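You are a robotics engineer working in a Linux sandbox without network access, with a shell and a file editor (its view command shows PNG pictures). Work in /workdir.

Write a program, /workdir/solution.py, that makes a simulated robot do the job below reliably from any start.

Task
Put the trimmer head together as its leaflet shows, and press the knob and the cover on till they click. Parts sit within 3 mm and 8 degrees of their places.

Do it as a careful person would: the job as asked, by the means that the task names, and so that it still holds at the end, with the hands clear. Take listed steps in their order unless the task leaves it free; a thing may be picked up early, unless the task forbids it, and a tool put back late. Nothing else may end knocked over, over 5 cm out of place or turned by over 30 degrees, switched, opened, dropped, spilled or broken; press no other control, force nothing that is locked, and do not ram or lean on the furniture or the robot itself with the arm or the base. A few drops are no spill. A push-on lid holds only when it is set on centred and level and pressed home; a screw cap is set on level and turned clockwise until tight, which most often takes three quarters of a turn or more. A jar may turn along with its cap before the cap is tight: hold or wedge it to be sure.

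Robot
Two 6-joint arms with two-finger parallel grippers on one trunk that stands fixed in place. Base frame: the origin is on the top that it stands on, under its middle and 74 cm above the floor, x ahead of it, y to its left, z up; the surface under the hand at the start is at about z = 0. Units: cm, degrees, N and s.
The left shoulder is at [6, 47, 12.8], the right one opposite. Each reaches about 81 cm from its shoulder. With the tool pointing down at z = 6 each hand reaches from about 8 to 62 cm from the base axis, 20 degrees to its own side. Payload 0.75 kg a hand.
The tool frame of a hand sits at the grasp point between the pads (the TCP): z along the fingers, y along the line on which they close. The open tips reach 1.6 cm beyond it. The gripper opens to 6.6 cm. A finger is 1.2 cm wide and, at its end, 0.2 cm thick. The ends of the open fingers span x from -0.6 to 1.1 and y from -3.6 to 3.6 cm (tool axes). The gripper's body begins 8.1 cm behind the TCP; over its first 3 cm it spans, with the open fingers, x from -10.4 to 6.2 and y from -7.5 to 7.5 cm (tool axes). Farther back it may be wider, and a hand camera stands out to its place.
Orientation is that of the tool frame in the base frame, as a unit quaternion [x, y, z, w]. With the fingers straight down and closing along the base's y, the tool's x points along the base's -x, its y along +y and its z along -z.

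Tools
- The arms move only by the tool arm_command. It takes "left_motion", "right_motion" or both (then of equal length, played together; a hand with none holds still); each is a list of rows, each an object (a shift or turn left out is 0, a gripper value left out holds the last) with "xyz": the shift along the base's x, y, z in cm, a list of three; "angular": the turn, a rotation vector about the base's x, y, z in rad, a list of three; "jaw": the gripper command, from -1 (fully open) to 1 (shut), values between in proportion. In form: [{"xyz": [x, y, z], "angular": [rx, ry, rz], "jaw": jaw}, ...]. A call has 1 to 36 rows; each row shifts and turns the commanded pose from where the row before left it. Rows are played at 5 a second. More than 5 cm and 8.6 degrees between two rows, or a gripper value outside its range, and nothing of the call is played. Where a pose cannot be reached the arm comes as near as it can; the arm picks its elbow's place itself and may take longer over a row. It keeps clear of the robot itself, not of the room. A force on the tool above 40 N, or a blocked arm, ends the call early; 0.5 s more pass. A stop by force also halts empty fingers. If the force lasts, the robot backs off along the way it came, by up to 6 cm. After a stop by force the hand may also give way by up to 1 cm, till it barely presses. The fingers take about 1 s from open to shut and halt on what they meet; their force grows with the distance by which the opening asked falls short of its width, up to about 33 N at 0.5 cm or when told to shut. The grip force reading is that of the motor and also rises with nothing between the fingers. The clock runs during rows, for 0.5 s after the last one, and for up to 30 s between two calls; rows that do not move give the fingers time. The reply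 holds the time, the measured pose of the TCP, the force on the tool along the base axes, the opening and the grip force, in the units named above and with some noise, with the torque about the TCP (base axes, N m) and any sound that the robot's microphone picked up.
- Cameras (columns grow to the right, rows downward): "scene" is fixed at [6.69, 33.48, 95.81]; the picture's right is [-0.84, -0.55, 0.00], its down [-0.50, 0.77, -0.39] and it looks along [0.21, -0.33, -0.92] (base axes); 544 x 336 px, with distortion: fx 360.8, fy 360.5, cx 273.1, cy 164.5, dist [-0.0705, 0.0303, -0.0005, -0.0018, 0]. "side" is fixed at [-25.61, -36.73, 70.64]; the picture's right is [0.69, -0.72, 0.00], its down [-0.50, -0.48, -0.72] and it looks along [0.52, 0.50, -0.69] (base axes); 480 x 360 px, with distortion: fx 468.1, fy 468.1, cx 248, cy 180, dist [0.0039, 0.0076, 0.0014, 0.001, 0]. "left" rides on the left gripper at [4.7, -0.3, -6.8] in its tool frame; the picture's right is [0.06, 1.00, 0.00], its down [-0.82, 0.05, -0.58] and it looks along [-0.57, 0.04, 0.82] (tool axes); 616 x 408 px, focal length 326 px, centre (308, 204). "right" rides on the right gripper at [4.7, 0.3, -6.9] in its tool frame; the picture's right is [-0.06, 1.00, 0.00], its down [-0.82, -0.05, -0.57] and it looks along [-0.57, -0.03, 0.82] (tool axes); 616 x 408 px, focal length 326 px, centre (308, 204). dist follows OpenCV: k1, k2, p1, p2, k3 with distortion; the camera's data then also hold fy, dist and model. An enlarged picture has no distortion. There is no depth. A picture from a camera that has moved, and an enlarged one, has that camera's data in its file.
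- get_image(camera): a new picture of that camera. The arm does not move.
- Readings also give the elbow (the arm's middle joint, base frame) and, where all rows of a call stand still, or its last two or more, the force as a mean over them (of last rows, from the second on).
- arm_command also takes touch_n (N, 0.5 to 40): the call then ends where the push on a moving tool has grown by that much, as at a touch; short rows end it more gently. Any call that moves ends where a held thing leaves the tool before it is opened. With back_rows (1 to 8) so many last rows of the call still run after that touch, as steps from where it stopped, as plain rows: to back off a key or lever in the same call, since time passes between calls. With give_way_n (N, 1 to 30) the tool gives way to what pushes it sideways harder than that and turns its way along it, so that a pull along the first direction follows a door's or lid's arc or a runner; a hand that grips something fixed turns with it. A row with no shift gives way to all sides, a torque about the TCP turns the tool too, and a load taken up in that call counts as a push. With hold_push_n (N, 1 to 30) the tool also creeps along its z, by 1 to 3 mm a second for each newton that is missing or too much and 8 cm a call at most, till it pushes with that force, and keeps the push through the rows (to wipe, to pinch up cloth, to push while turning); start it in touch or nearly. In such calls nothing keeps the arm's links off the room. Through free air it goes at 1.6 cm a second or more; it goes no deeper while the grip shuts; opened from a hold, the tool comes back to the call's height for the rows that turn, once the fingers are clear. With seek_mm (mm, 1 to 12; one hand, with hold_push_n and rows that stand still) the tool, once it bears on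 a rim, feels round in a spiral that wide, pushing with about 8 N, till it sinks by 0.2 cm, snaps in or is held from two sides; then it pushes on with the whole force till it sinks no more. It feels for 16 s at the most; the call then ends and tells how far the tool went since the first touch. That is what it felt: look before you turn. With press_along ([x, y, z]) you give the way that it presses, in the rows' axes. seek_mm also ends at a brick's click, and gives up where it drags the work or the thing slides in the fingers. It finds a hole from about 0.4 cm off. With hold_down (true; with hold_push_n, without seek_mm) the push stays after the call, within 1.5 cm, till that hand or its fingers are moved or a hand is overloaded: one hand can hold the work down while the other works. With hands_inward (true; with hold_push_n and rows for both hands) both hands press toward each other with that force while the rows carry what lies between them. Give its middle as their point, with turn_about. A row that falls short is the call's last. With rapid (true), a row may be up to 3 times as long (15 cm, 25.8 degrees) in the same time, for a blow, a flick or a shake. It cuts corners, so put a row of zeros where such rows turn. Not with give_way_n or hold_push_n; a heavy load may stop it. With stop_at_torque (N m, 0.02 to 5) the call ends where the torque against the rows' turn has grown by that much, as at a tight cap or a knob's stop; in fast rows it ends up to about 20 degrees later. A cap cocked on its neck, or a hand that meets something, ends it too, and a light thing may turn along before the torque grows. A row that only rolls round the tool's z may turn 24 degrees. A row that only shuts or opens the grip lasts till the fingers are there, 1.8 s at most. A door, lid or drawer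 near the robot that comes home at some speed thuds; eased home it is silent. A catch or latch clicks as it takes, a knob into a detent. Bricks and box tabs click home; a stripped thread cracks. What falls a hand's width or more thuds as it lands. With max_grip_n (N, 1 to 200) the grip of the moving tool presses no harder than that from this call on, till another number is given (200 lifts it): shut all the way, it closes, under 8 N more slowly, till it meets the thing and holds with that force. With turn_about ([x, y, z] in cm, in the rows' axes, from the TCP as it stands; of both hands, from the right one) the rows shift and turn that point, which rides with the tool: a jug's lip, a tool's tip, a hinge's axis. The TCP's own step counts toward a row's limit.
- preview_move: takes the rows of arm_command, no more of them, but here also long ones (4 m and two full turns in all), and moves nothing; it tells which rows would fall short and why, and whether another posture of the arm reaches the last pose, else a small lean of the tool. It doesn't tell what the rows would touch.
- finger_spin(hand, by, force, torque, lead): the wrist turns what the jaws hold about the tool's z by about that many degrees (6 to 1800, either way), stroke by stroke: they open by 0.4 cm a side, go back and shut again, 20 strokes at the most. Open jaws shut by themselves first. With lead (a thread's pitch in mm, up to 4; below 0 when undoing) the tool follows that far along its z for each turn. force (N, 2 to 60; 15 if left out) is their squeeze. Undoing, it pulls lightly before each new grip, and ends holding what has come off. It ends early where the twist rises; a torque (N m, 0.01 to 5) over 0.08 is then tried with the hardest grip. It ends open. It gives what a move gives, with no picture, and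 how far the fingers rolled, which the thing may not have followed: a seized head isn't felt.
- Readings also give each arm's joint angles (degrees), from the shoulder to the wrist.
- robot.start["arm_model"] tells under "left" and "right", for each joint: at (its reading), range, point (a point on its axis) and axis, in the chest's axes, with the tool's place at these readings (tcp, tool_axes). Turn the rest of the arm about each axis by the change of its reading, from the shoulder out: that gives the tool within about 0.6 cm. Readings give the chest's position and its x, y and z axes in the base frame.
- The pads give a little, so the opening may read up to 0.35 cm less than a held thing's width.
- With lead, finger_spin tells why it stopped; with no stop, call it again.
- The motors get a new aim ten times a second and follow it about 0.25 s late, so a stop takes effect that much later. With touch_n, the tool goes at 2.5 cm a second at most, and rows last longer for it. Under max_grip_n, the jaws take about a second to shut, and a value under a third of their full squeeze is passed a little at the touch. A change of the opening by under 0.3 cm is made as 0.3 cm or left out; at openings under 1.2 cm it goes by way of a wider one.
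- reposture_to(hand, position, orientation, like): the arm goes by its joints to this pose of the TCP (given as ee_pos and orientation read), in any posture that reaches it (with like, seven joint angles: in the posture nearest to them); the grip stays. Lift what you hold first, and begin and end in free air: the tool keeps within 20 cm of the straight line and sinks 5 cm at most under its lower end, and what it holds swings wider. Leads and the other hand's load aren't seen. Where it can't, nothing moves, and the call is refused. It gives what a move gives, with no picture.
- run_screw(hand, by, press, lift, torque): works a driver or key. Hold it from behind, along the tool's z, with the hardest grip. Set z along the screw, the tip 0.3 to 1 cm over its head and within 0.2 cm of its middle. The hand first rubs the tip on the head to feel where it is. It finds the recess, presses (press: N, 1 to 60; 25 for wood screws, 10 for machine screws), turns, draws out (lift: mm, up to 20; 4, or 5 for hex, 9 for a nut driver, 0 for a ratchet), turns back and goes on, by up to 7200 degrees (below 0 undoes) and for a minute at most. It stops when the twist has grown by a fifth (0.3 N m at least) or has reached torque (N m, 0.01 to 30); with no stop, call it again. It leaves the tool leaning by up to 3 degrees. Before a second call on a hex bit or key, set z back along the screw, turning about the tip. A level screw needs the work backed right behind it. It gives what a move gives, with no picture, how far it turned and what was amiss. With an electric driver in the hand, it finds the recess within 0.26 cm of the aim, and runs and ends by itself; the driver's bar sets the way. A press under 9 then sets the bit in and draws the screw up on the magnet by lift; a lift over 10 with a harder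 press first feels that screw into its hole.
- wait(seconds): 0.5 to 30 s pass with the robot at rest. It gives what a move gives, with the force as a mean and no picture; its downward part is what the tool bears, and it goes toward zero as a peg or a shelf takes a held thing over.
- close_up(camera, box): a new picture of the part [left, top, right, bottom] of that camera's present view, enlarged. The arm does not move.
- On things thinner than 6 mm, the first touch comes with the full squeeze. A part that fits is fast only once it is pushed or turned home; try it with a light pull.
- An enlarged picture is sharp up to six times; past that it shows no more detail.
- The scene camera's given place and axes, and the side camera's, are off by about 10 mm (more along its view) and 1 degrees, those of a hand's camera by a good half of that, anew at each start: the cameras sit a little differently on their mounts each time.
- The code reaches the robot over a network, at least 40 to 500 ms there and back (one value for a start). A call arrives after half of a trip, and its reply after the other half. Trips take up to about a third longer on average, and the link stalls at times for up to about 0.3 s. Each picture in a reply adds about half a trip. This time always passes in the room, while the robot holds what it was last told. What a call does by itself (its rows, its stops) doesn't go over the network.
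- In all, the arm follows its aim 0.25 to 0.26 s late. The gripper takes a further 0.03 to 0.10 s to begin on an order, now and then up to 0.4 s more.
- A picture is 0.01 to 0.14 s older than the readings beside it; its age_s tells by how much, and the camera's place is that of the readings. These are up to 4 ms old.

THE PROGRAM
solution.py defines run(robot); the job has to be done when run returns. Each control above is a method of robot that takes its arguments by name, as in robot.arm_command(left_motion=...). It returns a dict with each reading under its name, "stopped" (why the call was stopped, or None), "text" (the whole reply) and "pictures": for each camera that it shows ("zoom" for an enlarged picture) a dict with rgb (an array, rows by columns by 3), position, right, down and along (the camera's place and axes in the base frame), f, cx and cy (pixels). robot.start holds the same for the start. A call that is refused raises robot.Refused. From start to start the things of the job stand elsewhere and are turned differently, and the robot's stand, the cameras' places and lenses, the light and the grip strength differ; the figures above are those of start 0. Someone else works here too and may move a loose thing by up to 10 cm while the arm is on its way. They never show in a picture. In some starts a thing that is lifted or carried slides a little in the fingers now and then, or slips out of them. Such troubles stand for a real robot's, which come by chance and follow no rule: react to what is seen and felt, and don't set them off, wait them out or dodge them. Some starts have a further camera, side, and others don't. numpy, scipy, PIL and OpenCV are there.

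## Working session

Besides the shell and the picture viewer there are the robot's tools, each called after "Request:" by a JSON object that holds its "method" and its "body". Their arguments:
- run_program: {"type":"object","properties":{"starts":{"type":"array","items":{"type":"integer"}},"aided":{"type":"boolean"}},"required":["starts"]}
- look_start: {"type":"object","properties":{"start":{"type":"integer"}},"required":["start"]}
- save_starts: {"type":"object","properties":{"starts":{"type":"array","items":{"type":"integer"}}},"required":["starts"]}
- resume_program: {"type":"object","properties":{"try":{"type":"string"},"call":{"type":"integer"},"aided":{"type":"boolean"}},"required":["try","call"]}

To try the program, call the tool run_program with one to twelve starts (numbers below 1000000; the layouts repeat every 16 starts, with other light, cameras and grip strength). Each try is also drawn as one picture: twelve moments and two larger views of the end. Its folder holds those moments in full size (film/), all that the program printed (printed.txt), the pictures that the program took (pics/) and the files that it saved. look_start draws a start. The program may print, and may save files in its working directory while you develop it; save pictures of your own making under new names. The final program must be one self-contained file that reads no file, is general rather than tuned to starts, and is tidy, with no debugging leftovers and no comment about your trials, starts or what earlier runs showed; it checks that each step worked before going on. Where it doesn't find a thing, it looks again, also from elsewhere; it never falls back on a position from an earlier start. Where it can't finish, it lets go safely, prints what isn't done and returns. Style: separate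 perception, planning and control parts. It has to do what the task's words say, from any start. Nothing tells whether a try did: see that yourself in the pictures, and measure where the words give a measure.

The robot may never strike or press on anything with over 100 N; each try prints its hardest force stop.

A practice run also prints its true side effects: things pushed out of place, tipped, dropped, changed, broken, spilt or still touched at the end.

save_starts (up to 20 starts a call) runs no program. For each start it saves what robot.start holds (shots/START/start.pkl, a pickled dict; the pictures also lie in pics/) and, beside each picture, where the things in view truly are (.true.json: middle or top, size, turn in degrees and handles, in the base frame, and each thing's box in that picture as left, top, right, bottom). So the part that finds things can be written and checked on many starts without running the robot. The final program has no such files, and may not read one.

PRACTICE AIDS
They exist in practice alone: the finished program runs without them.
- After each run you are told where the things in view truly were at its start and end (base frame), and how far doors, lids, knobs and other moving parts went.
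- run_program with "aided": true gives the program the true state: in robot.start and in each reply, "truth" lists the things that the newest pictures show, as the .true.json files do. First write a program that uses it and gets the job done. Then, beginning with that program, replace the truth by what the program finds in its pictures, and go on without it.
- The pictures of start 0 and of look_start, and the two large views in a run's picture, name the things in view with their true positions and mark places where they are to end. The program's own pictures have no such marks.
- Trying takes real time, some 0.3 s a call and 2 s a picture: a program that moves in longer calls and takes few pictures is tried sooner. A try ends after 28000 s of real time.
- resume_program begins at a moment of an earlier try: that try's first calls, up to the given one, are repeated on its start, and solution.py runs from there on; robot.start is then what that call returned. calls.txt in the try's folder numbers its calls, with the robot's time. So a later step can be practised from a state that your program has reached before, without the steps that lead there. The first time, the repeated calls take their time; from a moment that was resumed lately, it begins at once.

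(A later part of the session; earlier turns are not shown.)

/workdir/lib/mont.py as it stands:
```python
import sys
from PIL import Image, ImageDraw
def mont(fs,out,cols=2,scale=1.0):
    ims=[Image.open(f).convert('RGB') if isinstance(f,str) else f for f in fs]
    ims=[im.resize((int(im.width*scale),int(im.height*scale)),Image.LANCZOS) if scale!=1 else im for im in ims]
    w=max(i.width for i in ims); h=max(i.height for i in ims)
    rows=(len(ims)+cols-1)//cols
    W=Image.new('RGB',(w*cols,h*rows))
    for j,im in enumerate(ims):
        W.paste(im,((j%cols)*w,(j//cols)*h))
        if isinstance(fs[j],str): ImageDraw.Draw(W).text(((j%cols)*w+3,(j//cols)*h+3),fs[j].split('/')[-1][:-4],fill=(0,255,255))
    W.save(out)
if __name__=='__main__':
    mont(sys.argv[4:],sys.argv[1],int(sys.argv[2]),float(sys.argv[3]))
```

```bash
cd /workdir && cat src/a_geom.py src/c_parts.py
```

```text
import itertools
import re
from functools import partial

import cv2
import numpy as np
from scipy.spatial.distance import cdist
from scipy.spatial.transform import Rotation

# ----------------------------------------------------------------------------
# Geometry: poses are 4 x 4 matrices, lengths are cm, angles are rad
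# ----------------------------------------------------------------------------

DEG = np.pi / 180
UP = np.array([0.0, 0.0, 1.0])


def rot(vector):
    return cv2.Rodrigues(np.asarray(vector, float).reshape(3, 1))[0]


def rotvec(matrix):
    return Rotation.from_matrix(matrix).as_rotvec()


def pose(place=(0, 0, 0), turn=None):
    out = np.eye(4)
    out[:3, 3] = place
    if turn is not None:
        out[:3, :3] = turn
    return out


def upright(x, y, z=0.0, yaw=0.0):
    return pose((x, y, z), rot(UP * yaw))


def raised(a, height):
    return pose(UP * height) @ a


def inv(a):
    return pose(-a[:3, :3].T @ a[:3, 3], a[:3, :3].T)


def apply(a, points):
    return np.asarray(points, float) @ a[:3, :3].T + a[:3, 3]


def twist(six):
    return pose(six[:3], rot(six[3:]))


def untwist(a):
    return np.r_[a[:3, 3], rotvec(a[:3, :3])]


def yaw_of(a):
    return np.arctan2(a[1, 0] - a[0, 1], a[0, 0] + a[1, 1])


def tilt_of(a):
    return np.arccos(np.clip(a[2, 2], -1, 1))


def lean_of(tool):
    return np.pi - tilt_of(tool)


def wrap(angle, period=2 * np.pi):
    return (angle + period / 2) % period - period / 2


def norm(vector):
    return float(np.linalg.norm(vector))


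def unit(vector):
    vector = np.asarray(vector, float)
    return vector / np.maximum(np.linalg.norm(vector, axis=-1, keepdims=True), 1e-12)


def polar(radius, angle):
    return np.stack([radius * np.cos(angle), radius * np.sin(angle)], -1)


def lifted(points, z):
    points = np.asarray(points, float)
    return np.column_stack([points, np.broadcast_to(z, len(points))])


def squared_up(matrix):
    u, _, v = np.linalg.svd(matrix)
    return u @ v


def gap(a, b):
    """The shift and the turn, in the outer frame's axes, that take pose a to pose b."""
    return np.r_[b[:3, 3] - a[:3, 3], rotvec(b[:3, :3] @ a[:3, :3].T)]


def adjoint(a):
    """Carries a twist from a pose's own frame to the outer one."""
    out = np.zeros((6, 6))
    out[:3, :3] = out[3:, 3:] = a[:3, :3]
    out[:3, 3:] = np.cross(a[:3, 3], a[:3, :3].T).T
    return out


def housing_shape():
    """The x axis runs through the eyelet slots; the notches for the cover lie on the y axis."""
    shape, rim, floor = Shape(), 3.8, 0.4
    for mirror in [(1, 1), (1, -1), (-1, 1), (-1, -1)]:
        walls, slots, notches = [], [], []
        for radius, flat, corner, foot in [(5.2, 5.05, 1.24, 0), (4.8, 4.65, 1.19, floor)]:
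            notch = np.arccos(1.06 / radius)
            arc = polar(radius, np.linspace(np.arctan2(corner, flat), notch, 14))
            walls.append(np.vstack([(flat, 0.74), arc]) * mirror)
            slots.append(np.array([(flat, 0), (flat, 0.74)]) * mirror)
            notches.append(polar(radius, np.linspace(np.pi / 2, notch, 4)) * mirror)
            for outline, top in [(walls[-1], rim), (slots[-1], 2.0), (notches[-1], 2.9)]:
                shape.strip(lifted(outline, top), lifted(outline, foot))
                shape.line(lifted(outline, foot))
        for (outer, inner), top in [(walls, rim), (slots, 2.0), (notches, 2.9)]:
            shape.line(lifted(np.vstack([outer, inner[::-1]]), top), closed=top == rim)
            shape.strip(lifted(outer, top), lifted(inner, top))
            if top < rim:
                cheek = lifted([outer[-1], inner[-1]], top), lifted([outer[-1], inner[-1]], rim)
                shape.strip(*cheek)
                for edge in zip(*cheek):
                    shape.line(edge)
    shape.turned([(0, floor), (4.85, floor)], [])
    shape.flanks.append((5.2, 0, 5.2, 2.9))
    post = polar(0.855, np.arange(6) * 60 * DEG)
    shape.prism(lifted(post, floor), lifted(post, 1.38), lines=False)
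    shape.line(lifted(post, 1.38), closed=True)
    shape.turned([(0.74, 1.38), (0.6, 1.56), (0, 1.56)], [1])
    return shape


def eyelet_shape():
    """Two flanges with a web between them; the line's hole runs along x."""
    shape = Shape()
    for x0, x1, half, corner in [(-0.24, 0.24, 0.705, 0.05), (0.24, 0.487, 1.0, 0.18), (-0.24, -0.487, 1.0, 0.18)]:
        centres = np.array([(1, 1), (-1, 1), (-1, -1), (1, -1)]) * (half - corner, 0.9 - corner) + (0, 0.9)
        outline = np.vstack([polar(corner, (k + np.linspace(0, 1, 4)) * np.pi / 2) + c for k, c in enumerate(centres)])
        shape.prism(*(np.roll(lifted(outline, x), 1, axis=1) for x in (x0, x1)), corners=[])
        shape.wires += [(np.array([(x0, y, z), (x1, y, z)]), corner) for y, z in centres]
    for x in (-0.488, 0.488):
        shape.line(np.roll(lifted(polar(0.315, np.arange(24) * 15 * DEG) + (0, 0.9), x), 1, axis=1), closed=True)
    x, y, _ = shape.creases.mean(1).T
    flush = (np.abs(x) < 0.3) & (np.abs(y) < 0.1)
    shape.creases = shape.creases[~flush]
    return shape


def turned_shape(profile, rings, flanks):
    shape = Shape()
    shape.turned(profile, rings, flanks)
    return shape


def cover_shape():
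    """The y axis runs through the two tabs and the pads that mark them."""
    shape = turned_shape([(2.305, 1.1), (4.9, 1.1), (4.9, 0.8), (5.2, 0.8), (5.2, 1.28), (2.7, 1.28), (2.7, 2.58),
                          (2.305, 2.58), (2.305, 1.1)], [0, 3, 4, 5, 6, 7], [3, 5])
    arc = np.linspace(-0.193, 0.193, 5) + np.pi / 2
    for side in (1, -1):
        shape.line(lifted(np.array([(0.67, 5.1), (0.67, 4.27), (-0.67, 4.27), (-0.67, 5.1)]) * side, 1.32))
        tab = np.vstack([polar(5.2, arc), polar(4.84, arc[::-1])]) * side
        shape.prism(lifted(tab, 0), lifted(tab, 0.8), lines=False)
        shape.line(lifted(tab, 0), closed=True)
        for k in (0, 4, 5, 9):
            shape.line([[*tab[k], 0], [*tab[k], 0.8]])
    return shape


def spring_shape():
    shape, turns = Shape(), np.arange(73) / 12
    heights = np.interp(turns, [0, 0.917, 5.083, 6], [0.122, 0.305, 2.295, 2.478])
    shape.wire(lifted(polar(0.896, turns * 2 * np.pi), heights), 0.101)
    return shape


def hub_shape():
    return turned_shape([(0, 0), (1.3, 0), (1.3, 2.18), (1.14, 2.18), (1.054, 2.11), (1.054, 1.41), (0, 1.41)],
                        [1, 2, 3, 4, 5], [1])


def spool_shape():
    return turned_shape([(0, 3), (1.364, 3), (1.364, 0.16), (1.51, 0), (4.15, 0), (4.15, 0.32), (3.8, 0.32), (3.8, 2.3),
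                         (4.15, 2.3), (4.15, 2.61), (1.7, 2.61), (1.7, 4.17), (1.55, 4.32), (0, 4.32)],
                        [2, 3, 4, 5, 8, 9, 10, 11, 12], [4, 8, 10])


def knob_shape():
    return turned_shape([(0, 1.7), (1.75, 1.7), (1.75, 0), (2.6, 0), (2.6, 0.19), (2.2, 0.19), (2.2, 2.3), (2.046, 2.62),
                         (1.2, 2.76), (0, 2.8)], [3, 4, 5, 7], [3, 5, 6])


def finger_shape(opening):
    """Both fingers, in the tool's frame."""
    shape = Shape()
    for side in (1, -1):
        def point(x, up, out=0.0):
            return x, side * (0.506 * opening - 0.027 + 0.099 * up + out), 1.6 - up

        def section(up, half, thick):
            return np.array([point(half, up), point(-half, up), point(-half, up, thick), point(half, up, thick)])

        tip, knuckle = section(0, 0.507, 0.163), section(4, 1.62, 1.6)
        shape.prism(tip, knuckle, lines=False)
        shape.line(tip, closed=True)
        for k in (0, 1, 3):
            shape.line([tip[k], knuckle[k]])
        shape.line([point(0.63, 3.98, -0.002), point(0, 1.78, -0.002), point(-1.11, 5.78, -0.002)])
        sections = [knuckle, section(4.9, 1.9, 2.05), section(5.5, 2.8, 2.3), section(7.5, 2.9, 2.2)]
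        for a, b in zip(sections, sections[1:]):
            shape.prism(a, b, lines=False)
    slant = pose((0.36, 0, 1.6), rot([0, 4.4 * DEG, 0])) @ pose((0, 0, -1.6))
    shape.faces, shape.creases = apply(slant, shape.faces), apply(slant, shape.creases)
    return shape


def hand_hull(opening):
    """Points all over the hand's outside, in the tool's frame."""
    sections = [(0, 0.51, 0.16), (0.7, 0.7, 0.41), (1.4, 0.9, 0.67), (2.2, 1.12, 0.95), (3, 1.35, 1.24), (4, 1.62, 1.6),
                (5.5, 2.8, 2.3), (7.5, 2.9, 2.2)]
    points = [(0.36 - 0.077 * up + along * half, side * (opening / 2 + 0.1 * up + out), 1.6 - up)
              for up, half, thick in sections for along in (-1, 0, 1) for side in (1, -1) for out in (0, thick)]
    for xs, ys, zs in [((-3.5, 0, 3.5), (-7.7, -4, 0, 4, 7.7), (-7.8, -12)), ((-10.6, -7), (-2.7, 2.7), (-9, -14)),
                       ((4, 6.4), (-1.4, 1.4), (-6, -9)), ((-4.5, 4.5), (-4.5, 4.5), (-17, -23))]:
        points += itertools.product(xs, ys, zs)
    return np.array(points)


TIP = np.array([0.33, 0, 1.6])
WIDEST = 6.6


class Grasp:
    """A way to hold a part: its pose in the tool's frame, and its width between the pads."""

    def __init__(self, tips, width, yaw=0.0, lean=0.0, play=1.0):
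        turn = rot(UP * yaw) @ rot([0, lean, 0]) @ np.diag([-1.0, 1, -1])
        self.hold = inv(pose(np.add(tips, 0.4 * abs(np.sin(lean)) * UP) - turn @ TIP, turn))
        self.width, self.opening = width, min(width + 2 * play, WIDEST)


def grasps(tips, width, yaws=(0,), most=50, play=1.0):
    """Grasps that lean by up to so many degrees about the line on which the fingers close."""
    return [Grasp(tips, width, yaw * DEG, lean * DEG, play) for yaw in yaws for lean in range(-most, most + 1, 10)]


def spins(count):
    return [upright(0, 0, 0, 2 * np.pi * k / count) for k in range(count)]


class Kind:
    """A kind of part.

    bulk: rings (inner radius, outer radius, foot, top) that enclose it
    alike: the poses in which it is the same as in its own
    period: the turn about its axis after which it looks the same; None for any
    seats: its poses in the housing's frame
    entry: how far above its seat it first meets the other parts
    turns: the turns about its axis, in degrees, to try while it is held up on the way in
    """

    def __init__(self, name, shape, colour, bulk, alike, holds, period=None, seats=(), entry=0.0, turns=(0, 0, 0),
                 flips=False, clicks=False):
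        self.name, self.shape, self.colour, self.bulk = name, shape, colour, np.array(bulk, float)
        self.grasps, self.period, self.seats, self.entry = holds, period, seats, entry
        self.turns, self.clicks = np.radians(turns), clicks
        self.radius, self.height = self.bulk[:, 1].max(), self.bulk[:, 3].max()
        self.middle = UP * self.height / 2
        flip = pose(UP * self.height, rot([np.pi, 0, 0]))
        self.alike = alike + [flip @ other for other in alike] * flips
        self.hull = np.vstack([lifted(polar(radius, np.arange(16) * np.pi / 8), z)
                               for _, radius, foot, top in bulk for z in (foot, top)] + [np.zeros(3)])

    def resting(self, at, turn=np.eye(3)):
        """Its pose on the bench, turned like this and with its middle over a point."""
        return pose(np.r_[at[:2] - (turn @ self.middle)[:2], -self.lowest(pose(turn=turn))], turn)

    def lowest(self, place):
        return place[2, 3] + (self.shape.faces @ place[2, :3]).min()

    def highest(self, place):
        return place[2, 3] + (self.shape.faces @ place[2, :3]).max()

    def standing(self, at):
        """Guesses at its pose when upright; large parts need but one, since their round edges fit in any turn."""
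        yaws = np.arange(12) * self.period / 12 if self.period and self.radius < 3 else [0.0]
        return [upright(at[0], at[1], 0, yaw) for yaw in yaws]

    def toppled(self, at):
        """Guesses at its pose when it has fallen over."""
        side = rot([0, np.pi / 2, 0])
        if self is EYELET:
            turns = [(side, 12, np.pi), (rot([np.pi / 2, 0, 0]), 12, np.pi)]
        elif self is SPRING:
            turns = [(side @ spin[:3, :3], 12, np.pi) for spin in spins(3)]
        else:
            turns = [(side @ side, 1, 0), (side, 24, 2 * np.pi)] if self.radius < 3 else []
        return [self.resting(at, rot(UP * span * k / count) @ turn) for turn, count, span in turns for k in range(count)]


HOUSING = Kind("housing", housing_shape(), "black", [(4.65, 5.2, 0, 3.8), (0, 5.2, 0, 0.4), (0, 0.86, 0, 1.56)], spins(2),
               sum((grasps([*polar(5.0, at * DEG), 2.1], 0.4, [at + 90, at - 90], 30, 0.7) for at in (30, 58, 122, 150)), []),
               np.pi)
EYELET = Kind("eyelet", eyelet_shape(), "metal", [(0, 1.0, 0, 1.8)], spins(2),
              grasps(0.6 * UP, 0.975, [90]) + grasps(0.6 * UP, 2.0), np.pi,
              [upright(4.85, 0, 2.0), upright(-4.85, 0, 2.0)], 1.8, flips=True)
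HUB = Kind("hub", hub_shape(), "metal", [(0, 1.3, 0, 2.2)], spins(24), grasps(0.8 * UP, 2.6, play=0.8),
           None, [upright(0, 0, 0.4)], 1.16, [-32, *range(-32, 33, 4)])
SPRING = Kind("spring", spring_shape(), "metal", [(0, 1.0, 0, 2.6)], spins(24), grasps(1.2 * UP, 2.0, play=0.8),
              2 * np.pi, [upright(0, 0, 1.81)], 0.77, flips=True)
SPOOL = Kind("spool", spool_shape(), "white", [(0, 4.15, 0, 2.6), (0, 1.7, 0, 4.3)], spins(24), grasps(2.95 * UP, 3.4, most=40),
             None, [upright(0, 0, 0.95)], 3.46)
KNOB = Kind("knob", knob_shape(), "orange", [(0, 2.6, 0, 0.2), (0, 2.2, 0, 2.8)], spins(24), grasps(0.9 * UP, 4.4),
            None, [upright(0, 0, 3.56)], 1.75, clicks=True)
COVER = Kind("cover", cover_shape(), "blue", [(0, 5.2, 0, 1.3), (0, 2.7, 0, 2.6)], spins(2),
             grasps(1.6 * UP, 5.4, range(0, 180, 30), 40), np.pi, [upright(0, 0, 3.0)], 2.3,
             (0, 0, 1.5, -1.5, 3, -3), clicks=True)
LEAFLET_HALF_WIDTH, LEAFLET_HEIGHT, LEAFLET_SLOPE = 21.0, 26.5, 0.506
STEPS = [(kind, seat) for kind in (EYELET, HUB, SPRING, SPOOL, KNOB, COVER) for seat in kind.seats]
```

```bash
cd /workdir && cat exp/dbg.py lib/dev.py; ls runs/027_start3; head -c 6000 runs/027_start3/notes.txt
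```

```text
import time, traceback
LIMIT = 1000; KEEP = []; CALLS = {'depth': 0}
def _wrap(cls, name, show):
    f = getattr(cls, name)
    def g(self, *a, **k):
        r = f(self, *a, **k); show(self, r, *a, **k); return r
    setattr(cls, name, g)
def _note(*a): print(f'[{len(LOG.log)}]', *a, file=NOTES); NOTES.flush()
def _find(s, fit, kind, guesses, doubt, spread, others=(), shape=None, picture=None, any_turn=False):
    p = fit.picture; d = gap(guesses[0], fit.found)
    nm = [k for k in ('RESTING', 'PROPPED', 'TRACKED', 'UNKNOWN', 'HELD', 'SEATED') if globals()[k] is spread]
    _note(f'  find#{len(KEEP)} {s.side[0]} {kind.name} {nm[0][:4] if nm else ""} {fit.share:.2f} n{fit.count} at', fit.found[:3, 3], f'yaw {yaw_of(fit.found)/DEG:.1f} d', d[:3], (d[3:] / DEG).round(1))
    KEEP.append(dict(tag=str(len(KEEP)), kind=kind.name, shape=None if shape is None or shape is kind.shape else vars(shape), pic=dict(rgb=p.rgb, f=p.focal[0], cx=p.centre[0] + .5, cy=p.centre[1] + .5, position=np.zeros(3), right=[1, 0, 0], down=[0, 1, 0], along=[0, 0, 1]),
                     place=fit.place, eye=s.eye, screens=s.screens(others).astype(np.float32), share=fit.share, guesses=guesses, doubt=doubt, spread=spread, tool=s.tool))
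_wrap(Sight, 'find', _find)
def _play(a, r, aims, opening=None, **o):
    if len(LOG.log) > LIMIT: raise RuntimeError('call limit')
    lo = '' if a.load is None else f' part {(a.tool @ a.load.hold)[:3, 3]} t{tilt_of(a.tool @ a.load.hold)/DEG:.1f} y{yaw_of(a.tool @ a.load.hold)/DEG:.1f}'
    _note(f'    {a.side[0]} {len(aims)}r tip', apply(a.tool, TIP), f'w{a.opening}', a.reply[a.side + '_contact_force'], lo, re.findall('heard.*', a.reply['text']) or '')
_wrap(Arm, 'play', _play)
FOLLOW = []
_follow = Arm.follow
def _fo(a, path, opening=None, free=True):
    before, bias = a.angles, a.bias; _follow(a, path, opening, free)
    FOLLOW.append(dict(call=len(LOG.log), side=a.side, before=before, goal=path[-1], prev=path[-2] if len(path) > 1 else before, n=len(path), aim=a.aim, got=a.angles, bias=bias, free=free, load=a.load and a.load.part.kind.name))
Arm.follow = _fo
def _enter(cls, name):
    f = getattr(cls, name)
    def g(self, *a, **k):
        _note(name.upper(), *[getattr(x, 'side', None) or getattr(getattr(x, 'kind', None), 'name', '') for x in a], f'cpu {time.process_time():.0f}'); return f(self, *a, **k)
    setattr(cls, name, g)
for n in ('take', 'fit', 'put', 'recover', 'push_home', 'let_go', 'peer', 'regrip'): _enter(Job, n)
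for n in ('prepare', 'calibrate', 'measure_leaflet', 'spot_housing', 'overview', 'scan', 'sits', 'rummage'): _enter(Scout, n)
_fl = find_leaflet
def find_leaflet(charts):
    r = _fl(charts); _note('LEAFLET', None if r is None else (apply(r, (9.65, 0, 0))[:2], round(yaw_of(r) / DEG - 90, 1))); return r
_init = Setback.__init__
Setback.__init__ = lambda s, m: (_init(s, m), _note('SETBACK', m))[0]
def run(robot):
    global LOG, NOTES
    LOG = Logged(robot); NOTES = open('notes.txt', 'w'); job = Job(LOG)
    try: job.run()
    except Exception: print(traceback.format_exc()[-1500:])
    finally:
        print('calls', len(LOG.log), 'clock', job.arms[0].reply['clock'], 'cpu', round(time.process_time()), 'zeros', *[(a.calibration.zeros / DEG).round(1) for a in job.arms])
        LOG.save(keep=KEEP, follow=FOLLOW)
import sys,glob,pickle,json,os
sys.path.insert(0,'/workdir/lib')
from PIL import Image, ImageDraw
from mont import mont
for f in sorted(glob.glob('/workdir/src/*.py')):
    exec(compile(open(f).read(),f,'exec'))
np.set_printoptions(precision=3,suppress=True,linewidth=170)
def overlay(pic,items,label='',crop=None,scale=1):
    im=Image.fromarray(pic.rgb)
    if scale!=1: im=im.resize((im.width*scale,im.height*scale),Image.BICUBIC)
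    d=ImageDraw.Draw(im)
    for shape,place,screens in items:
        o=Outline(pic,shape,place,screens,spacing=5/scale)
        if not len(o): continue
        o.search(5); m,t=o.misses(place,1.2)
        for (u,v),w in zip((o.pixels+.5)*scale-.5,t):
            d.point([(round(u),round(v)),(round(u)+1,round(v))],fill=(0,255,0) if w>0.4 else (255,0,255))
    if crop is not None: im=im.crop([c*scale for c in crop]); d=ImageDraw.Draw(im)
    d.text((3,14),label,fill=(0,255,255))
    return im
def lastrun(): return sorted(glob.glob('/workdir/runs/*'))[-1]
def rundir(n): return glob.glob(f'/workdir/runs/{n:03d}_*')[0] if isinstance(n,int) else '/workdir/runs/'+n
def views(n):
    """groups of pictures taken from one spot in an experiment log"""
    L=pickle.load(open(rundir(n)+'/log.pkl','rb')); out=[]; st=None; cur=None; truth=None
    for e in L:
        if 'left_ee_pos' in e['r']: st=e['r']; cur=None
        if e['name'] in('get_image','close_up'):
            cam=e['kw']['camera']; p=Picture(list(e['pics'].values())[0])
            if cur is None or cur['cam']!=cam:
                cur=dict(cam=cam,pics=[],st=st,tag=e.get('tag',''),start=L[0]['r'],truth=e['r'].get('truth')); out.append(cur)
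            cur['pics'].append(p)
    return out
def bundle(make,params,items,free,rounds=(3,2,1.2,1.0,1.0),verbose=True):
    """items: dicts with pics, place, screens. Fits shape parameters and the poses."""
    params=dict(params); free=list(free); p0=np.array([params[k] for k in free])
    for sigma in rounds:
        cache={}
        def get(kw):
            key=str(kw)
            if key not in cache: cache[key]=(make(**params,**kw),[make(**{**params,k:params[k]+1e-3},**kw) for k in free])
            return cache[key]
        outs=[]
        for it in items:
            os_=[]
            for p in it['pics']:
                shape,shapes=get(getattr(p,'kw',{}))
                eye=inv(it['place'])[:3,3]; s0=shape.segments(eye); ds=[(s.segments(eye)-s0)/1e-3 for s in shapes]
                o=Outline(p,shape,it['place'],it.get('screens'),spacing=3)
                if not len(o): continue
                o.search(3*sigma+2); o.base=o.points.copy()
                o.D=np.stack([d[o.index,0]*(1-o.share)+d[o.index,1]*o.share for d in ds],-1); os_.append(o)
            outs.append(os_)
        x=np.zeros(len(free)); n=len(free)
        for _ in range(12):
            N=n+6*len(items); H=np.eye(N)*1e-1; g=np.zeros(N); H[:n,:n]+=np.eye(n)*30; g[:n]+=30*(p0-np.array([params[k] for k in free])-x)
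            for i,(it,os_) in enumerate(zip(items,outs)):
                idx=np.r_[np.arange(n),n+6*i+np.arange(6)]
                if 'spread' in it:
                    S=np.diag(1/np.array(it['spread'])**2); H[np.ix_(idx[n:],idx[n:])]+=S; g[idx[n:]]+=S@untwist(inv(it['place'])@it['prior'])
                for o in os_:
                    o.points=o.base+o.D@x
                    m,t=o.misses(it['place'],sigma); J=o.jacobian(it['place'])
                    J=np.column_stack([np.einsum('ij,ijk->ik',J[:,:3],o.D),J])
                    H[np.ix_(idx,idx)]+=(J.T*t)@J; g[idx]+=(J.T*t)@m
            d=np.linalg.solve(H,g)*1.3; x+=d[:n]
            for i,it in enumerate(items): it['place']=it['place']@twist(d[n+6*i:n+6*i+6])
        for k,v in zip(free,x): params[k]+=v
    sd=np.sqrt(np.diag(np.linalg.inv(H)))[:n]
    for it,os_ in zip(items,outs):
        it['share']=np.concatenate([o.misses(it['place'],1.2)[1] for o in os_]).mean() if os_ else 0
    if verbose:
        print('  '.join(f'{k}={params[k]:.3f}({s*1000:.0f})' for k,s in zip(free,sd))); print('shares',np.round([it['share'] for it in items],2))
    return params
def plot(series,xl=None,yl=None,size=(380,280),title='',lines=False):
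    im=Image.new('RGB',size,'white'); d=ImageDraw.Draw(im); X=np.concatenate([np.ravel(s[0]) for s in series]); Y=np.concatenate([np.ravel(s[1]) for s in series])
    xl=xl or (X.min(),X.max()+1e-9); yl=yl or (Y.min(),Y.max()+1e-9)
    f=lambda x,y:(30+(x-xl[0])/(xl[1]-xl[0])*(size[0]-40),size[1]-20-(y-yl[0])/(yl[1]-yl[0])*(size[1]-35))
    def ticks(l):
        s=10**np.floor(np.log10((l[1]-l[0])/4)); s*=[k for k in(1,2,5,10) if (l[1]-l[0])/(s*k)<=9][0]; return np.arange(np.ceil(l[0]/s)*s,l[1],s)
    for t in ticks(xl): d.line([f(t,yl[0]),f(t,yl[1])],fill=(120,)*3 if abs(t)<1e-9 else (220,)*3); d.text((f(t,yl[0])[0]-8,size[1]-16),'%.3g'%round(t,6),fill='black')
    for t in ticks(yl): d.line([f(xl[0],t),f(xl[1],t)],fill=(120,)*3 if abs(t)<1e-9 else (220,)*3); d.text((1,f(0,t)[1]-5),'%.3g'%round(t,6),fill='black')
    for s,c in zip(series,['red','green','blue','orange','purple','black','cyan']*9):
        P=[f(x,y) for x,y in zip(np.ravel(s[0]),np.ravel(s[1]))]
        if lines: d.line(P,fill=c)
        for u,v in P: d.ellipse([u-1,v-1,u+1,v+1],fill=c)
    d.text((40,1),title,fill='black'); return im
def sheet(ims,cols,path='/workdir/tmp/m.png'):
    w=max(i.width for i in ims); h=max(i.height for i in ims); out=Image.new('RGB',(w*cols,h*-(-len(ims)//cols)))
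    for k,i in enumerate(ims): out.paste(i,(k%cols*w,k//cols*h))
    out.save(path)
KINDS={k.name:k for k in(HOUSING,EYELET,HUB,SPRING,SPOOL,KNOB,COVER)}
def aspic(rgb,f,c): return Picture(dict(rgb=rgb,f=f,cx=c[0],cy=c[1],position=np.zeros(3),right=[1,0,0],down=[0,1,0],along=[0,0,1]))
def more(run=None): return pickle.load(open((lastrun() if run is None else rundir(run))+'/more.pkl','rb'))
def kept(K,cols=3,path='/workdir/tmp/m.png',scale=1.0,marks=True):
    ims=[overlay(Picture(k['pic']),[(KINDS[k['kind']].shape,k['place'],k['screens'])] if marks else [],f"{k['tag']} {k['kind']} {k['share']:.2f}") for k in K]
    sheet([i.resize((int(i.width*scale),int(i.height*scale)),Image.LANCZOS) for i in ims],cols,path)
def shape_from(k):
    if k.get('shape') is None: return KINDS[k['kind']].shape
    s=Shape(); vars(s).update(k['shape']); return s
def kept(K,cols=3,path='/workdir/tmp/m.png',scale=1.0,marks=True):
    ims=[overlay(Picture(k['pic']),[(shape_from(k),k['place'],k['screens'])] if marks else [],f"{k['tag']} {k['kind']} {k['share']:.2f}") for k in K]
    sheet([i.resize((int(i.width*scale),int(i.height*scale)),Image.LANCZOS) for i in ims],cols,path)
calls.txt
film
film.png
log.pkl
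more.pkl
notes.txt
pics
printed.txt
solution.py
[1] PREPARE cpu 1
[3] OVERVIEW cpu 2
[4]     l 24r tip [27.66 47.03 26.49] w6.6 [5.6, -1.6, 4.6]  
[5]     r 13r tip [ 27.58 -46.99  26.48] w6.6 [4.8, 1.5, 3.6]  
[7] LEAFLET (array([63.94, -6.07]), np.float64(-92.8))
[7] SPOT_HOUSING cpu 3
[7] OVERVIEW cpu 3
[10]     r 16r tip [ 33.63 -10.58  22.41] w6.6 [-6.3, -6.6, -3.9]  
[12]   find#0 r housing UNKN 0.82 n536 at [41.36 -5.35 -0.2 ] yaw -0.4 d [-0.39 -0.35  1.3 ] [-2.  -1.2 -0.4]
[12] CALIBRATE right  cpu 5
[13]     r 14r tip [41.61 -6.75 11.33] w6.6 [-11.6, -11.7, -3.2]  
[14]   find#1 r housing UNKN 0.82 n378 at [41.04 -5.23 -0.15] yaw -0.3 d [-0.31  0.12  1.35] [-1.8 -0.4  0.2]
[15]     r 17r tip [ 37.96 -10.94   8.8 ] w6.6 [4.5, 4.4, -1.9]  
[17]   find#2 r housing UNKN 0.83 n532 at [40.92 -4.04  0.11] yaw -0.7 d [0.09 0.18 0.11] [-0.5 -1.5 -0.4]
[19]     r 41r tip [34.49 -7.89  8.01] w6.6 [-3.0, -6.6, 0.7]  
[21]   find#3 r housing UNKN 0.82 n514 at [40.77 -4.1   0.09] yaw -2.2 d [-0.04  0.1   0.09] [0.3 0.1 0.1]
[24]     r 53r tip [35.79 -8.62 15.88] w6.6 [-3.1, -4.5, -1.2]  
[26]   find#4 r housing UNKN 0.82 n616 at [40.75 -4.23 -0.02] yaw -2.0 d [ 0.02 -0.01 -0.02] [-0.1 -0.1  0.1]
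[28]     r 56r tip [38.5  -9.66 16.62] w6.6 [-4.9, -5.2, -1.6]  
[30]   find#5 r housing UNKN 0.81 n649 at [40.81 -4.22  0.02] yaw -1.9 d [ 0.08 -0.01  0.02] [-0.1 -0.2  0.1]
[30] CALIBRATE left  cpu 8
[32]     r 29r tip [ 27.53 -46.95  26.64] w6.6 [0.0, 1.1, -3.0]  
[33]     l 22r tip [37.95 -2.52 10.21] w6.6 [-8.8, 12.7, -2.6]  
[34]   find#6 l housing UNKN 0.82 n378 at [40.77 -4.71  0.23] yaw 174.9 d [-0.   -0.54  1.73] [ -1.1  -0.2 177. ]
[36]     l 45r tip [40.3  -3.14 10.87] w6.6 [-4.5, 7.0, -0.9]  
[38]   find#7 l housing UNKN 0.81 n595 at [40.36 -4.64 -0.03] yaw 175.1 d [-0.09  0.13 -0.03] [0.7 0.1 0. ]
[39]     l 21r tip [34.37  3.98 12.72] w6.6 [4.7, -8.1, -1.2]  
[41]   find#8 l housing UNKN 0.85 n600 at [40.49 -4.92  0.07] yaw 176.0 d [-0.   -0.04  0.07] [ 0.8 -0.8  0.6]
[42]     l 22r tip [35.45  7.56  9.7 ] w6.6 [3.0, -3.8, -1.6]  
[44]   find#9 l housing UNKN 0.85 n555 at [40.43 -4.7  -0.04] yaw 177.2 d [-0.04  0.03 -0.04] [ 0.  -0.1 -0. ]
[45]     l 16r tip [30.41  5.4  28.58] w6.6 [-1.1, 2.3, -1.6]  
[47]   find#10 l housing UNKN 0.82 n624 at [40.4  -4.86 -0.01] yaw 177.3 d [-0.07 -0.12 -0.01] [-0.2  0.1 -0. ]
[47] MEASURE_LEAFLET cpu 12
[48]     l 23r tip [27.53 47.25 26.65] w6.6 [4.7, -1.3, 3.9]  
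[49]     r 15r tip [ 50.05 -23.45  22.21] w6.6 [-14.5, -7.7, -6.6]  
[51]     r 16r tip [ 27.73 -47.01  26.83] w6.6 [4.3, 1.0, 4.8]  
[52]     l 17r tip [46.87 13.64 20.42] w6.6 [-9.0, 7.0, -4.1]  
[53] LEAFLET (array([62.94, -4.74]), np.float64(-92.6))
[53] OVERVIEW cpu 13
[54]     l 18r tip [27.65 47.18 26.62] w6.6 [5.4, -1.2, 3.6]  
[57]     l 11r tip [40.23 27.64 22.87] w6.6 [-5.6, 3.7, -4.2]  
[58] SCAN left cpu 14
[59]   find#11 l eyelet REST 0.38 n157 at [42.4  27.54  0.01] yaw 170.2 d [-0.6   0.04  0.01] [ -0.   -0.  170.2]
[59]   find#12 l hub REST 0.78 n359 at [42.77 27.5  -0.05] yaw 0.0 d [-0.23  0.   -0.05] [-0.  0.  0.]
[59]   find#13 l spring REST 0.37 n449 at [42.91 27.31  0.01] yaw 91.8 d [-0.09 -0.19  0.01] [-0.  -0.1 91.8]
[60]   find#14 l eyelet REST 0.79 n181 at [35.48  5.07 -0.02] yaw 73.3 d [ 0.23  0.32 -0.02] [-0.   0.  73.3]
[60]   find#15 l hub REST 0.27 n321 at [35.53  6.06 -0.01] yaw -0.0 d [ 0.28  1.31 -0.01] [-0. -0. -0.]
[60]   find#16 l spring REST 0.27 n493 at [35.42  5.41 -0.01] yaw 103.9 d [ 0.17  0.66 -0.01] [ -0.   -0.  103.9]
[61]     l 9r tip [25.97 19.43 24.3 ] w6.6 [2.7, -2.7, 1.1]  
[62] SCAN left cpu 15
[63]   find#17 l eyelet REST 0.70 n125 at [49.71  6.62 -0.02] yaw 150.7 d [ 0.71 -0.38 -0.02] [  0.   -0.  150.7]
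[63]   find#18 l hub REST 0.47 n262 at [49.32  7.3  -0.01] yaw 0.0 d [ 0.32  0.3  -0.01] [0. 0. 0.]
[63]   find#19 l spring REST 0.82 n424 at [49.23  6.91 -0.  ] yaw 112.5 d [ 0.23 -0.09 -0.  ] [  0.1   0.  112.5]
[64]   find#20 l spool REST 0.79 n485 at [27.08 17.9  -0.04] yaw -0.0 d [ 0.08 -0.1  -0.04] [-0.  0. -0.]
[65]     l 15r tip [27.73 47.15 26.51] w6.6 [5.5, -0.3, 4.4]  
[66]     r 7r tip [ 38.38 -44.18  23.6 ] w6.6 [-7.1, -1.4, -5.2]  
[67] SCAN right cpu 17
[68]   find#21 r eyelet REST 0.35 n185 at [ 39.85 -17.96   0.  ] yaw 37.9 d [-0.65 -1.71  0.  ] [ 0.  -0.  37.9]
[68]   find#22 r hub REST 0.27 n268 at [ 39.43 -17.19   0.  ] yaw 0.0 d [-1.07 -0.94  0.  ] [ 0. -0.  0.]
[68]   find#23 r spring REST 0.25 n454 at [ 40.04 -16.52   0.  ] yaw -9.2 d [-0.46 -0.27  0.  ] [ 0.  -0.  -9.2]
[69]   find#24 r eyelet REST 0.41 n173 at [ 40.85 -22.86  -0.01] yaw 134.3 d [-0.65 -1.36 -0.01] [  0.   -0.  134.3]
[69]   find#25 r hub REST 0.21 n324 at [ 41.76 -20.02  -0.01] yaw 0.0 d [ 0.26  1.48 -0.01] [0. 0. 0.]
[69]   find#26 r spring REST 0.23 n503 at [ 40.77 -22.81  -0.  ] yaw -38.0 d [-0.73 -1.31 -0.  ] [  0.   0. -38.]
[70]   find#27 r eyelet REST 0.32 n188 at [ 40.53 -17.94  -0.01] yaw -1.1 d [-1.22  0.31 -0.01] [ 0.   0.  -1.1]
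[70]   find#28 r hub REST 0.22 n312 at [ 41.83 -19.55   0.  ] yaw 0.0 d [ 0.08 -1.3   0.  ] [-0.  0.  0.]
[70]   find#29 r spring REST 0.20 n523 at [ 40.97 -17.47  -0.01] yaw 120.5 d [-0.78  0.78 -0.01] [ -0.    0.  120.5]
[71]   find#30 r knob REST 0.81 n327 at [ 41.84 -42.01   0.01] yaw -0.0 d [-0.16 -0.01  0.01] [-0.  -0.1 -0. ]
[72]     r 10r tip [ 35.82 -23.17  23.51] w6.6 [-7.2, -5.4, -5.7]  
[73] SCAN right cpu 20
[74]   find#31 r eyelet REST 0.79 n163 at [22.73 -9.02 -0.02] yaw 179.0 d [ 0.23 -0.27 -0.02] [ -0.  -0. 179.]
[74]   find#32 r hub REST 0.22 n318 at [23.41 -9.66  0.  ] yaw 0.0 d [ 0.91 -0.91  0.  ] [ 0. -0.  0.]
[74]   find#33 r spring REST 0.30 n483 at [22.93 -9.32 -0.01] yaw 35.1 d [ 0.43 -0.57 -0.01] [-0.   0.  35.1]
[75]   find#34 r cover REST 0.85 n526 at [ 37.85 -19.2   -0.08] yaw -137.7 d [ 0.1   0.05 -0.08] [   0.1    0.  -137.7]
[75] TAKE right eyelet   cpu 23
[76]     r 11r tip [22.67 -8.87  9.91] w6.6 [1.0, 2.2, 3.3]  
[78]   find#35 r eyelet TRAC 0.79 n199 at [22.66 -9.03 -0.06] yaw 178.7 d [-0.07 -0.   -0.06] [-0.  -0.1 -0.3]
```

```bash
cd /workdir && grep -v "find#" runs/027_start3/notes.txt | sed -n 45,150p | cut -c1-170
```

```text
[88] FIT right  cpu 25
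[88] PEER right  cpu 25
[89]     r 10r tip [36.01 -4.37  6.75] w0.88 [-6.4, -7.9, -0.2]  part [36.08 -4.3   6.29] t0.1 y177.6 
[93]     r 3r tip [36.09 -4.5   6.91] w0.88 [-2.9, -6.9, -2.4]  part [36.14 -4.34  6.38] t0.1 y177.6 
[94]     r 7r tip [36.11 -4.48  4.94] w0.88 [-4.8, -7.2, -0.4]  part [36.16 -4.32  4.42] t0.2 y177.5 
[95]     r 4r tip [36.06 -4.36  4.95] w0.88 [0.1, 0.0, -0.7]  part [36.11 -4.2   4.43] t0.2 y177.7 
[99]     r 4r tip [36.07 -4.34  4.64] w0.88 [4.6, 6.2, 1.1]  part [36.12 -4.19  4.12] t0.1 y177.7 
[100]     r 4r tip [35.99 -4.34  4.53] w0.88 [-1.4, -1.8, -0.4]  part [36.03 -4.18  4.01] t0.3 y178.1 
[101]     r 4r tip [35.97 -4.37  4.54] w0.88 [-2.5, -4.1, -1.0]  part [36.01 -4.21  4.03] t0.3 y177.9 
[102]     r 6r tip [35.99 -4.32  4.22] w0.88 [3.1, 5.0, 1.5]  part [36.04 -4.16  3.71] t0.4 y178.0 
[103]     r 6r tip [36.02 -4.45  3.77] w0.88 [-2.0, -2.1, 0.4]  part [36.07 -4.29  3.25] t0.0 y177.5 
[104]     r 6r tip [36.06 -4.38  3.45] w0.88 [-0.9, -2.5, 1.5]  part [36.11 -4.22  2.93] t0.0 y177.8 
[105]     r 6r tip [36.04 -4.39  3.07] w0.88 [3.7, 5.4, 1.5]  part [36.09 -4.23  2.55] t0.2 y177.8 
[106]     r 6r tip [36.08 -4.3   2.55] w0.88 [3.2, 5.1, 1.8]  part [36.13 -4.14  2.03] t0.3 y177.9 
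[108] PUSH_HOME right  cpu 27
[109]     r 4r tip [36.05 -4.38  2.49] w0.88 [4.9, 7.6, 8.1]  part [36.1  -4.22  1.97] t0.1 y178.3 
[110]     r 4r tip [36.02 -4.43  2.51] w0.88 [-3.2, -3.7, -0.7]  part [36.06 -4.28  1.99] t0.0 y178.4 
[110] LET_GO right cpu 27
[111]     r 6r tip [36.11 -4.3   2.48] w2.28 [5.8, 6.2, 0.7]  
[112]     r 7r tip [36.08 -4.36  4.62] w2.28 [-0.6, -1.4, -3.4]  
[112] SITS right eyelet cpu 27
[113]     r 13r tip [40.93 -5.7  13.9 ] w6.56 [-12.6, -13.5, -5.8]  
[116] TAKE right eyelet   cpu 31
[117]     r 12r tip [34.64  5.38  4.71] w6.56 [-0.3, -0.1, 1.5]  
[120]     r 4r tip [35.64  4.97  2.62] w2.96 [2.6, 6.6, 2.6]  
[123]     r 6r tip [35.68  5.12  1.04] w2.96 [3.3, 7.7, 2.2]  
[124]     r 4r tip [35.66  5.12  1.08] w2.96 [4.8, 11.4, -0.7]  
[125]     r 4r tip [35.66  5.17  1.31] w2.96 [4.5, 8.5, 1.9]  
[126]     r 4r tip [35.6   5.09  0.83] w2.96 [2.9, 8.0, 0.2]  
[129]     r 6r tip [35.59  5.15  0.83] w0.85 [1.4, 2.6, -0.1]  
[132]     r 5r tip [35.58  5.09  2.07] w0.85 [-1.7, -4.0, -3.9]  part [35.62  5.03  1.24] t0.3 y73.8 
[132] FIT right  cpu 32
[132] SETBACK the eyelet can't be fitted as it is held
[132] RECOVER cpu 32
[133]     l 6r tip [27.56 47.2  26.46] w6.6 [0.1, -0.3, -0.3]  
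[134]     r 6r tip [35.56  5.18  2.24] w0.85 [-1.3, -2.3, -2.2]  part [35.6   5.13  1.41] t0.1 y74.0 
[135]     r 5r tip [35.58  5.22  3.6 ] w0.85 [5.6, 13.5, 0.2]  part [35.62  5.17  2.77] t0.1 y73.8 
[135] PUT right  cpu 32
[136]     r 13r tip [35.59  5.01  2.11] w0.85 [6.8, 14.2, -1.5]  part [35.65  5.02  1.28] t0.2 y134.1 
[139]     r 5r tip [35.83  4.99  1.27] w0.85 [4.3, 9.4, 0.6]  part [35.85  4.95  0.43] t0.3 y133.7 
[140]     r 7r tip [35.63  5.25  1.21] w0.85 [-1.0, -2.9, 2.0]  part [35.66  5.22  0.37] t0.7 y134.0 
[140] LET_GO right cpu 33
[141]     r 6r tip [35.52  5.3   1.16] w2.24 [-3.6, -8.2, 1.3]  
[142]     r 6r tip [35.51  5.32  3.51] w2.24 [2.0, 6.0, -2.0]  
[143]     r 29r tip [ 27.42 -47.1   26.8 ] w2.24 [-0.8, 0.7, -4.6]  
[144]     l 17r tip [33.89  8.35 22.66] w6.6 [-2.8, 4.7, -1.8]  
[145] SCAN left cpu 34
[146] TAKE right eyelet   cpu 36
[147]     l 22r tip [27.66 47.12 26.59] w6.6 [4.6, 0.3, 4.1]  
[148]     r 23r tip [34.73  4.43  9.72] w6.6 [-7.7, -16.1, -4.0]  
[151]     r 7r tip [35.68  5.19  2.5 ] w2.99 [-1.6, -3.0, 0.3]  
[152]     r 4r tip [35.81  5.34  2.78] w2.99 [3.1, 6.4, 1.2]  
[155]     r 6r tip [35.74  5.25  0.59] w2.99 [-3.6, -8.5, 0.8]  
[158]     r 6r tip [35.75  5.33  0.51] w0.85 [2.7, 5.1, 3.8]  
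[161]     r 5r tip [35.78  5.37  1.72] w0.85 [1.6, 2.1, -2.9]  part [35.82  5.3   1.21] t0.1 y134.7 
[161] FIT right  cpu 37
[161] SETBACK the eyelet can't be fitted as it is held
[161] RECOVER cpu 37
[162]     l 6r tip [27.56 47.14 26.55] w6.6 [2.0, 0.9, 0.7]  
[163]     r 6r tip [35.79  5.4   1.84] w0.85 [1.5, 2.8, -2.5]  part [35.84  5.33  1.32] t0.2 y134.7 
[164]     r 5r tip [35.78  5.46  3.2 ] w0.85 [4.6, 6.5, -3.2]  part [35.82  5.39  2.69] t0.0 y134.5 
[164] PUT right  cpu 37
[165]     r 3r tip [35.65  5.28  1.95] w0.85 [2.8, 3.8, -0.4]  part [35.69  5.21  1.44] t0.2 y134.8 
[168]     r 5r tip [35.62  5.29  1.1 ] w0.85 [-5.5, -10.2, 0.1]  part [35.66  5.26  0.58] t0.0 y134.5 
[169]     r 8r tip [35.65  5.37  0.51] w0.85 [-4.1, -5.7, 2.0]  part [35.69  5.35 -0.  ] t0.2 y134.8 
[169] LET_GO right cpu 38
[170]     r 6r tip [35.7   5.41  0.48] w2.24 [0.1, -0.8, 2.2]  
[171]     r 7r tip [35.89  5.63  3.08] w2.24 [10.1, 18.9, 0.1]  
[172]     r 31r tip [ 27.46 -47.05  26.79] w2.24 [3.1, 1.1, 2.9]  
[173]     l 17r tip [33.92  8.54 22.6 ] w6.6 [-7.2, 10.9, -6.0]  
[174] SCAN left cpu 39
[175] TAKE right eyelet   cpu 40
[176]     l 22r tip [27.68 47.17 26.56] w6.6 [5.0, 0.5, 2.2]  
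[177]     r 23r tip [34.63  4.5   9.63] w6.6 [-7.2, -15.2, -2.3]  
[180]     r 7r tip [35.5   5.12  2.43] w2.99 [-7.8, -13.2, -0.9]  
[181]     r 4r tip [35.87  5.48  2.76] w2.99 [4.2, 7.2, 0.0]  
[182]     r 4r tip [35.75  5.45  2.62] w2.99 [4.7, 10.8, 1.2]  
[185]     r 6r tip [35.6   5.36  0.55] w2.99 [-0.7, 0.6, 0.6]  
[186]     r 4r tip [35.76  5.2   0.61] w2.99 [-4.9, -7.3, -1.8]  
[187]     r 4r tip [35.74  5.36  0.9 ] w2.99 [-2.5, -4.0, -0.6]  
[190]     r 6r tip [35.73  5.43  0.93] w0.88 [-0.8, -2.2, -0.6]  
[193]     r 5r tip [35.77  5.57  2.26] w0.88 [7.1, 14.5, -1.7]  part [35.8   5.49  1.33] t0.2 y135.4 
[193] FIT right  cpu 42
[193] SETBACK the eyelet can't be fitted as it is held
[193] RECOVER cpu 42
[194]     l 6r tip [27.6  47.16 26.54] w6.6 [1.5, -0.2, 0.3]  
[195]     r 6r tip [35.75  5.6   2.33] w0.88 [6.1, 12.5, -1.8]  part [35.79  5.52  1.4 ] t0.3 y135.4 
[196]     r 5r tip [35.71  5.59  3.59] w0.88 [4.6, 8.7, -1.6]  part [35.74  5.51  2.66] t0.2 y135.5 
[196] PUT right  cpu 42
[197]     r 8r tip [35.75  5.34  2.22] w0.88 [0.0, 3.4, -0.2]  part [35.82  5.28  1.3 ] t0.1 y165.0 
[200]     r 5r tip [35.68  5.25  1.16] w0.88 [6.6, 10.1, -2.0]  part [35.71  5.23  0.24] t0.4 y165.1 
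[201]     r 6r tip [35.69  5.44  0.94] w0.88 [-1.1, -0.5, 0.3]  part [35.73  5.43  0.02] t0.2 y165.1 
[201] LET_GO right cpu 43
[202]     r 6r tip [35.72  5.49  0.84] w2.28 [5.2, 8.5, 0.1]  
[203]     r 6r tip [35.72  5.5   2.98] w2.28 [4.4, 6.8, -3.4]  
[204]     r 30r tip [ 27.55 -47.01  27.11] w2.28 [3.1, 0.2, 3.4]  
[205]     l 17r tip [33.88  8.54 22.59] w6.6 [-6.2, 9.1, -4.5]  
[206] SCAN left cpu 44
[207] TAKE right eyelet   cpu 45
[208]     l 22r tip [27.71 47.13 26.55] w6.6 [4.6, 0.0, 3.8]  
[209]     r 23r tip [35.27  4.03  9.51] w6.6 [-6.7, -12.0, -2.5]  
[212]     r 7r tip [35.57  5.22  2.55] w2.99 [-7.0, -13.3, -0.2]  
[213]     r 4r tip [35.65  5.23  2.54] w2.99 [-5.1, -10.0, -1.8]  
[214]     r 4r tip [35.79  5.33  2.65] w2.99 [-4.6, -6.1, -2.5]  
[217]     r 6r tip [35.69  5.27  0.58] w2.99 [-7.4, -11.8, 0.0]  
[220]     r 6r tip [35.68  5.31  0.56] w0.88 [-5.2, -10.7, 0.8]  
```

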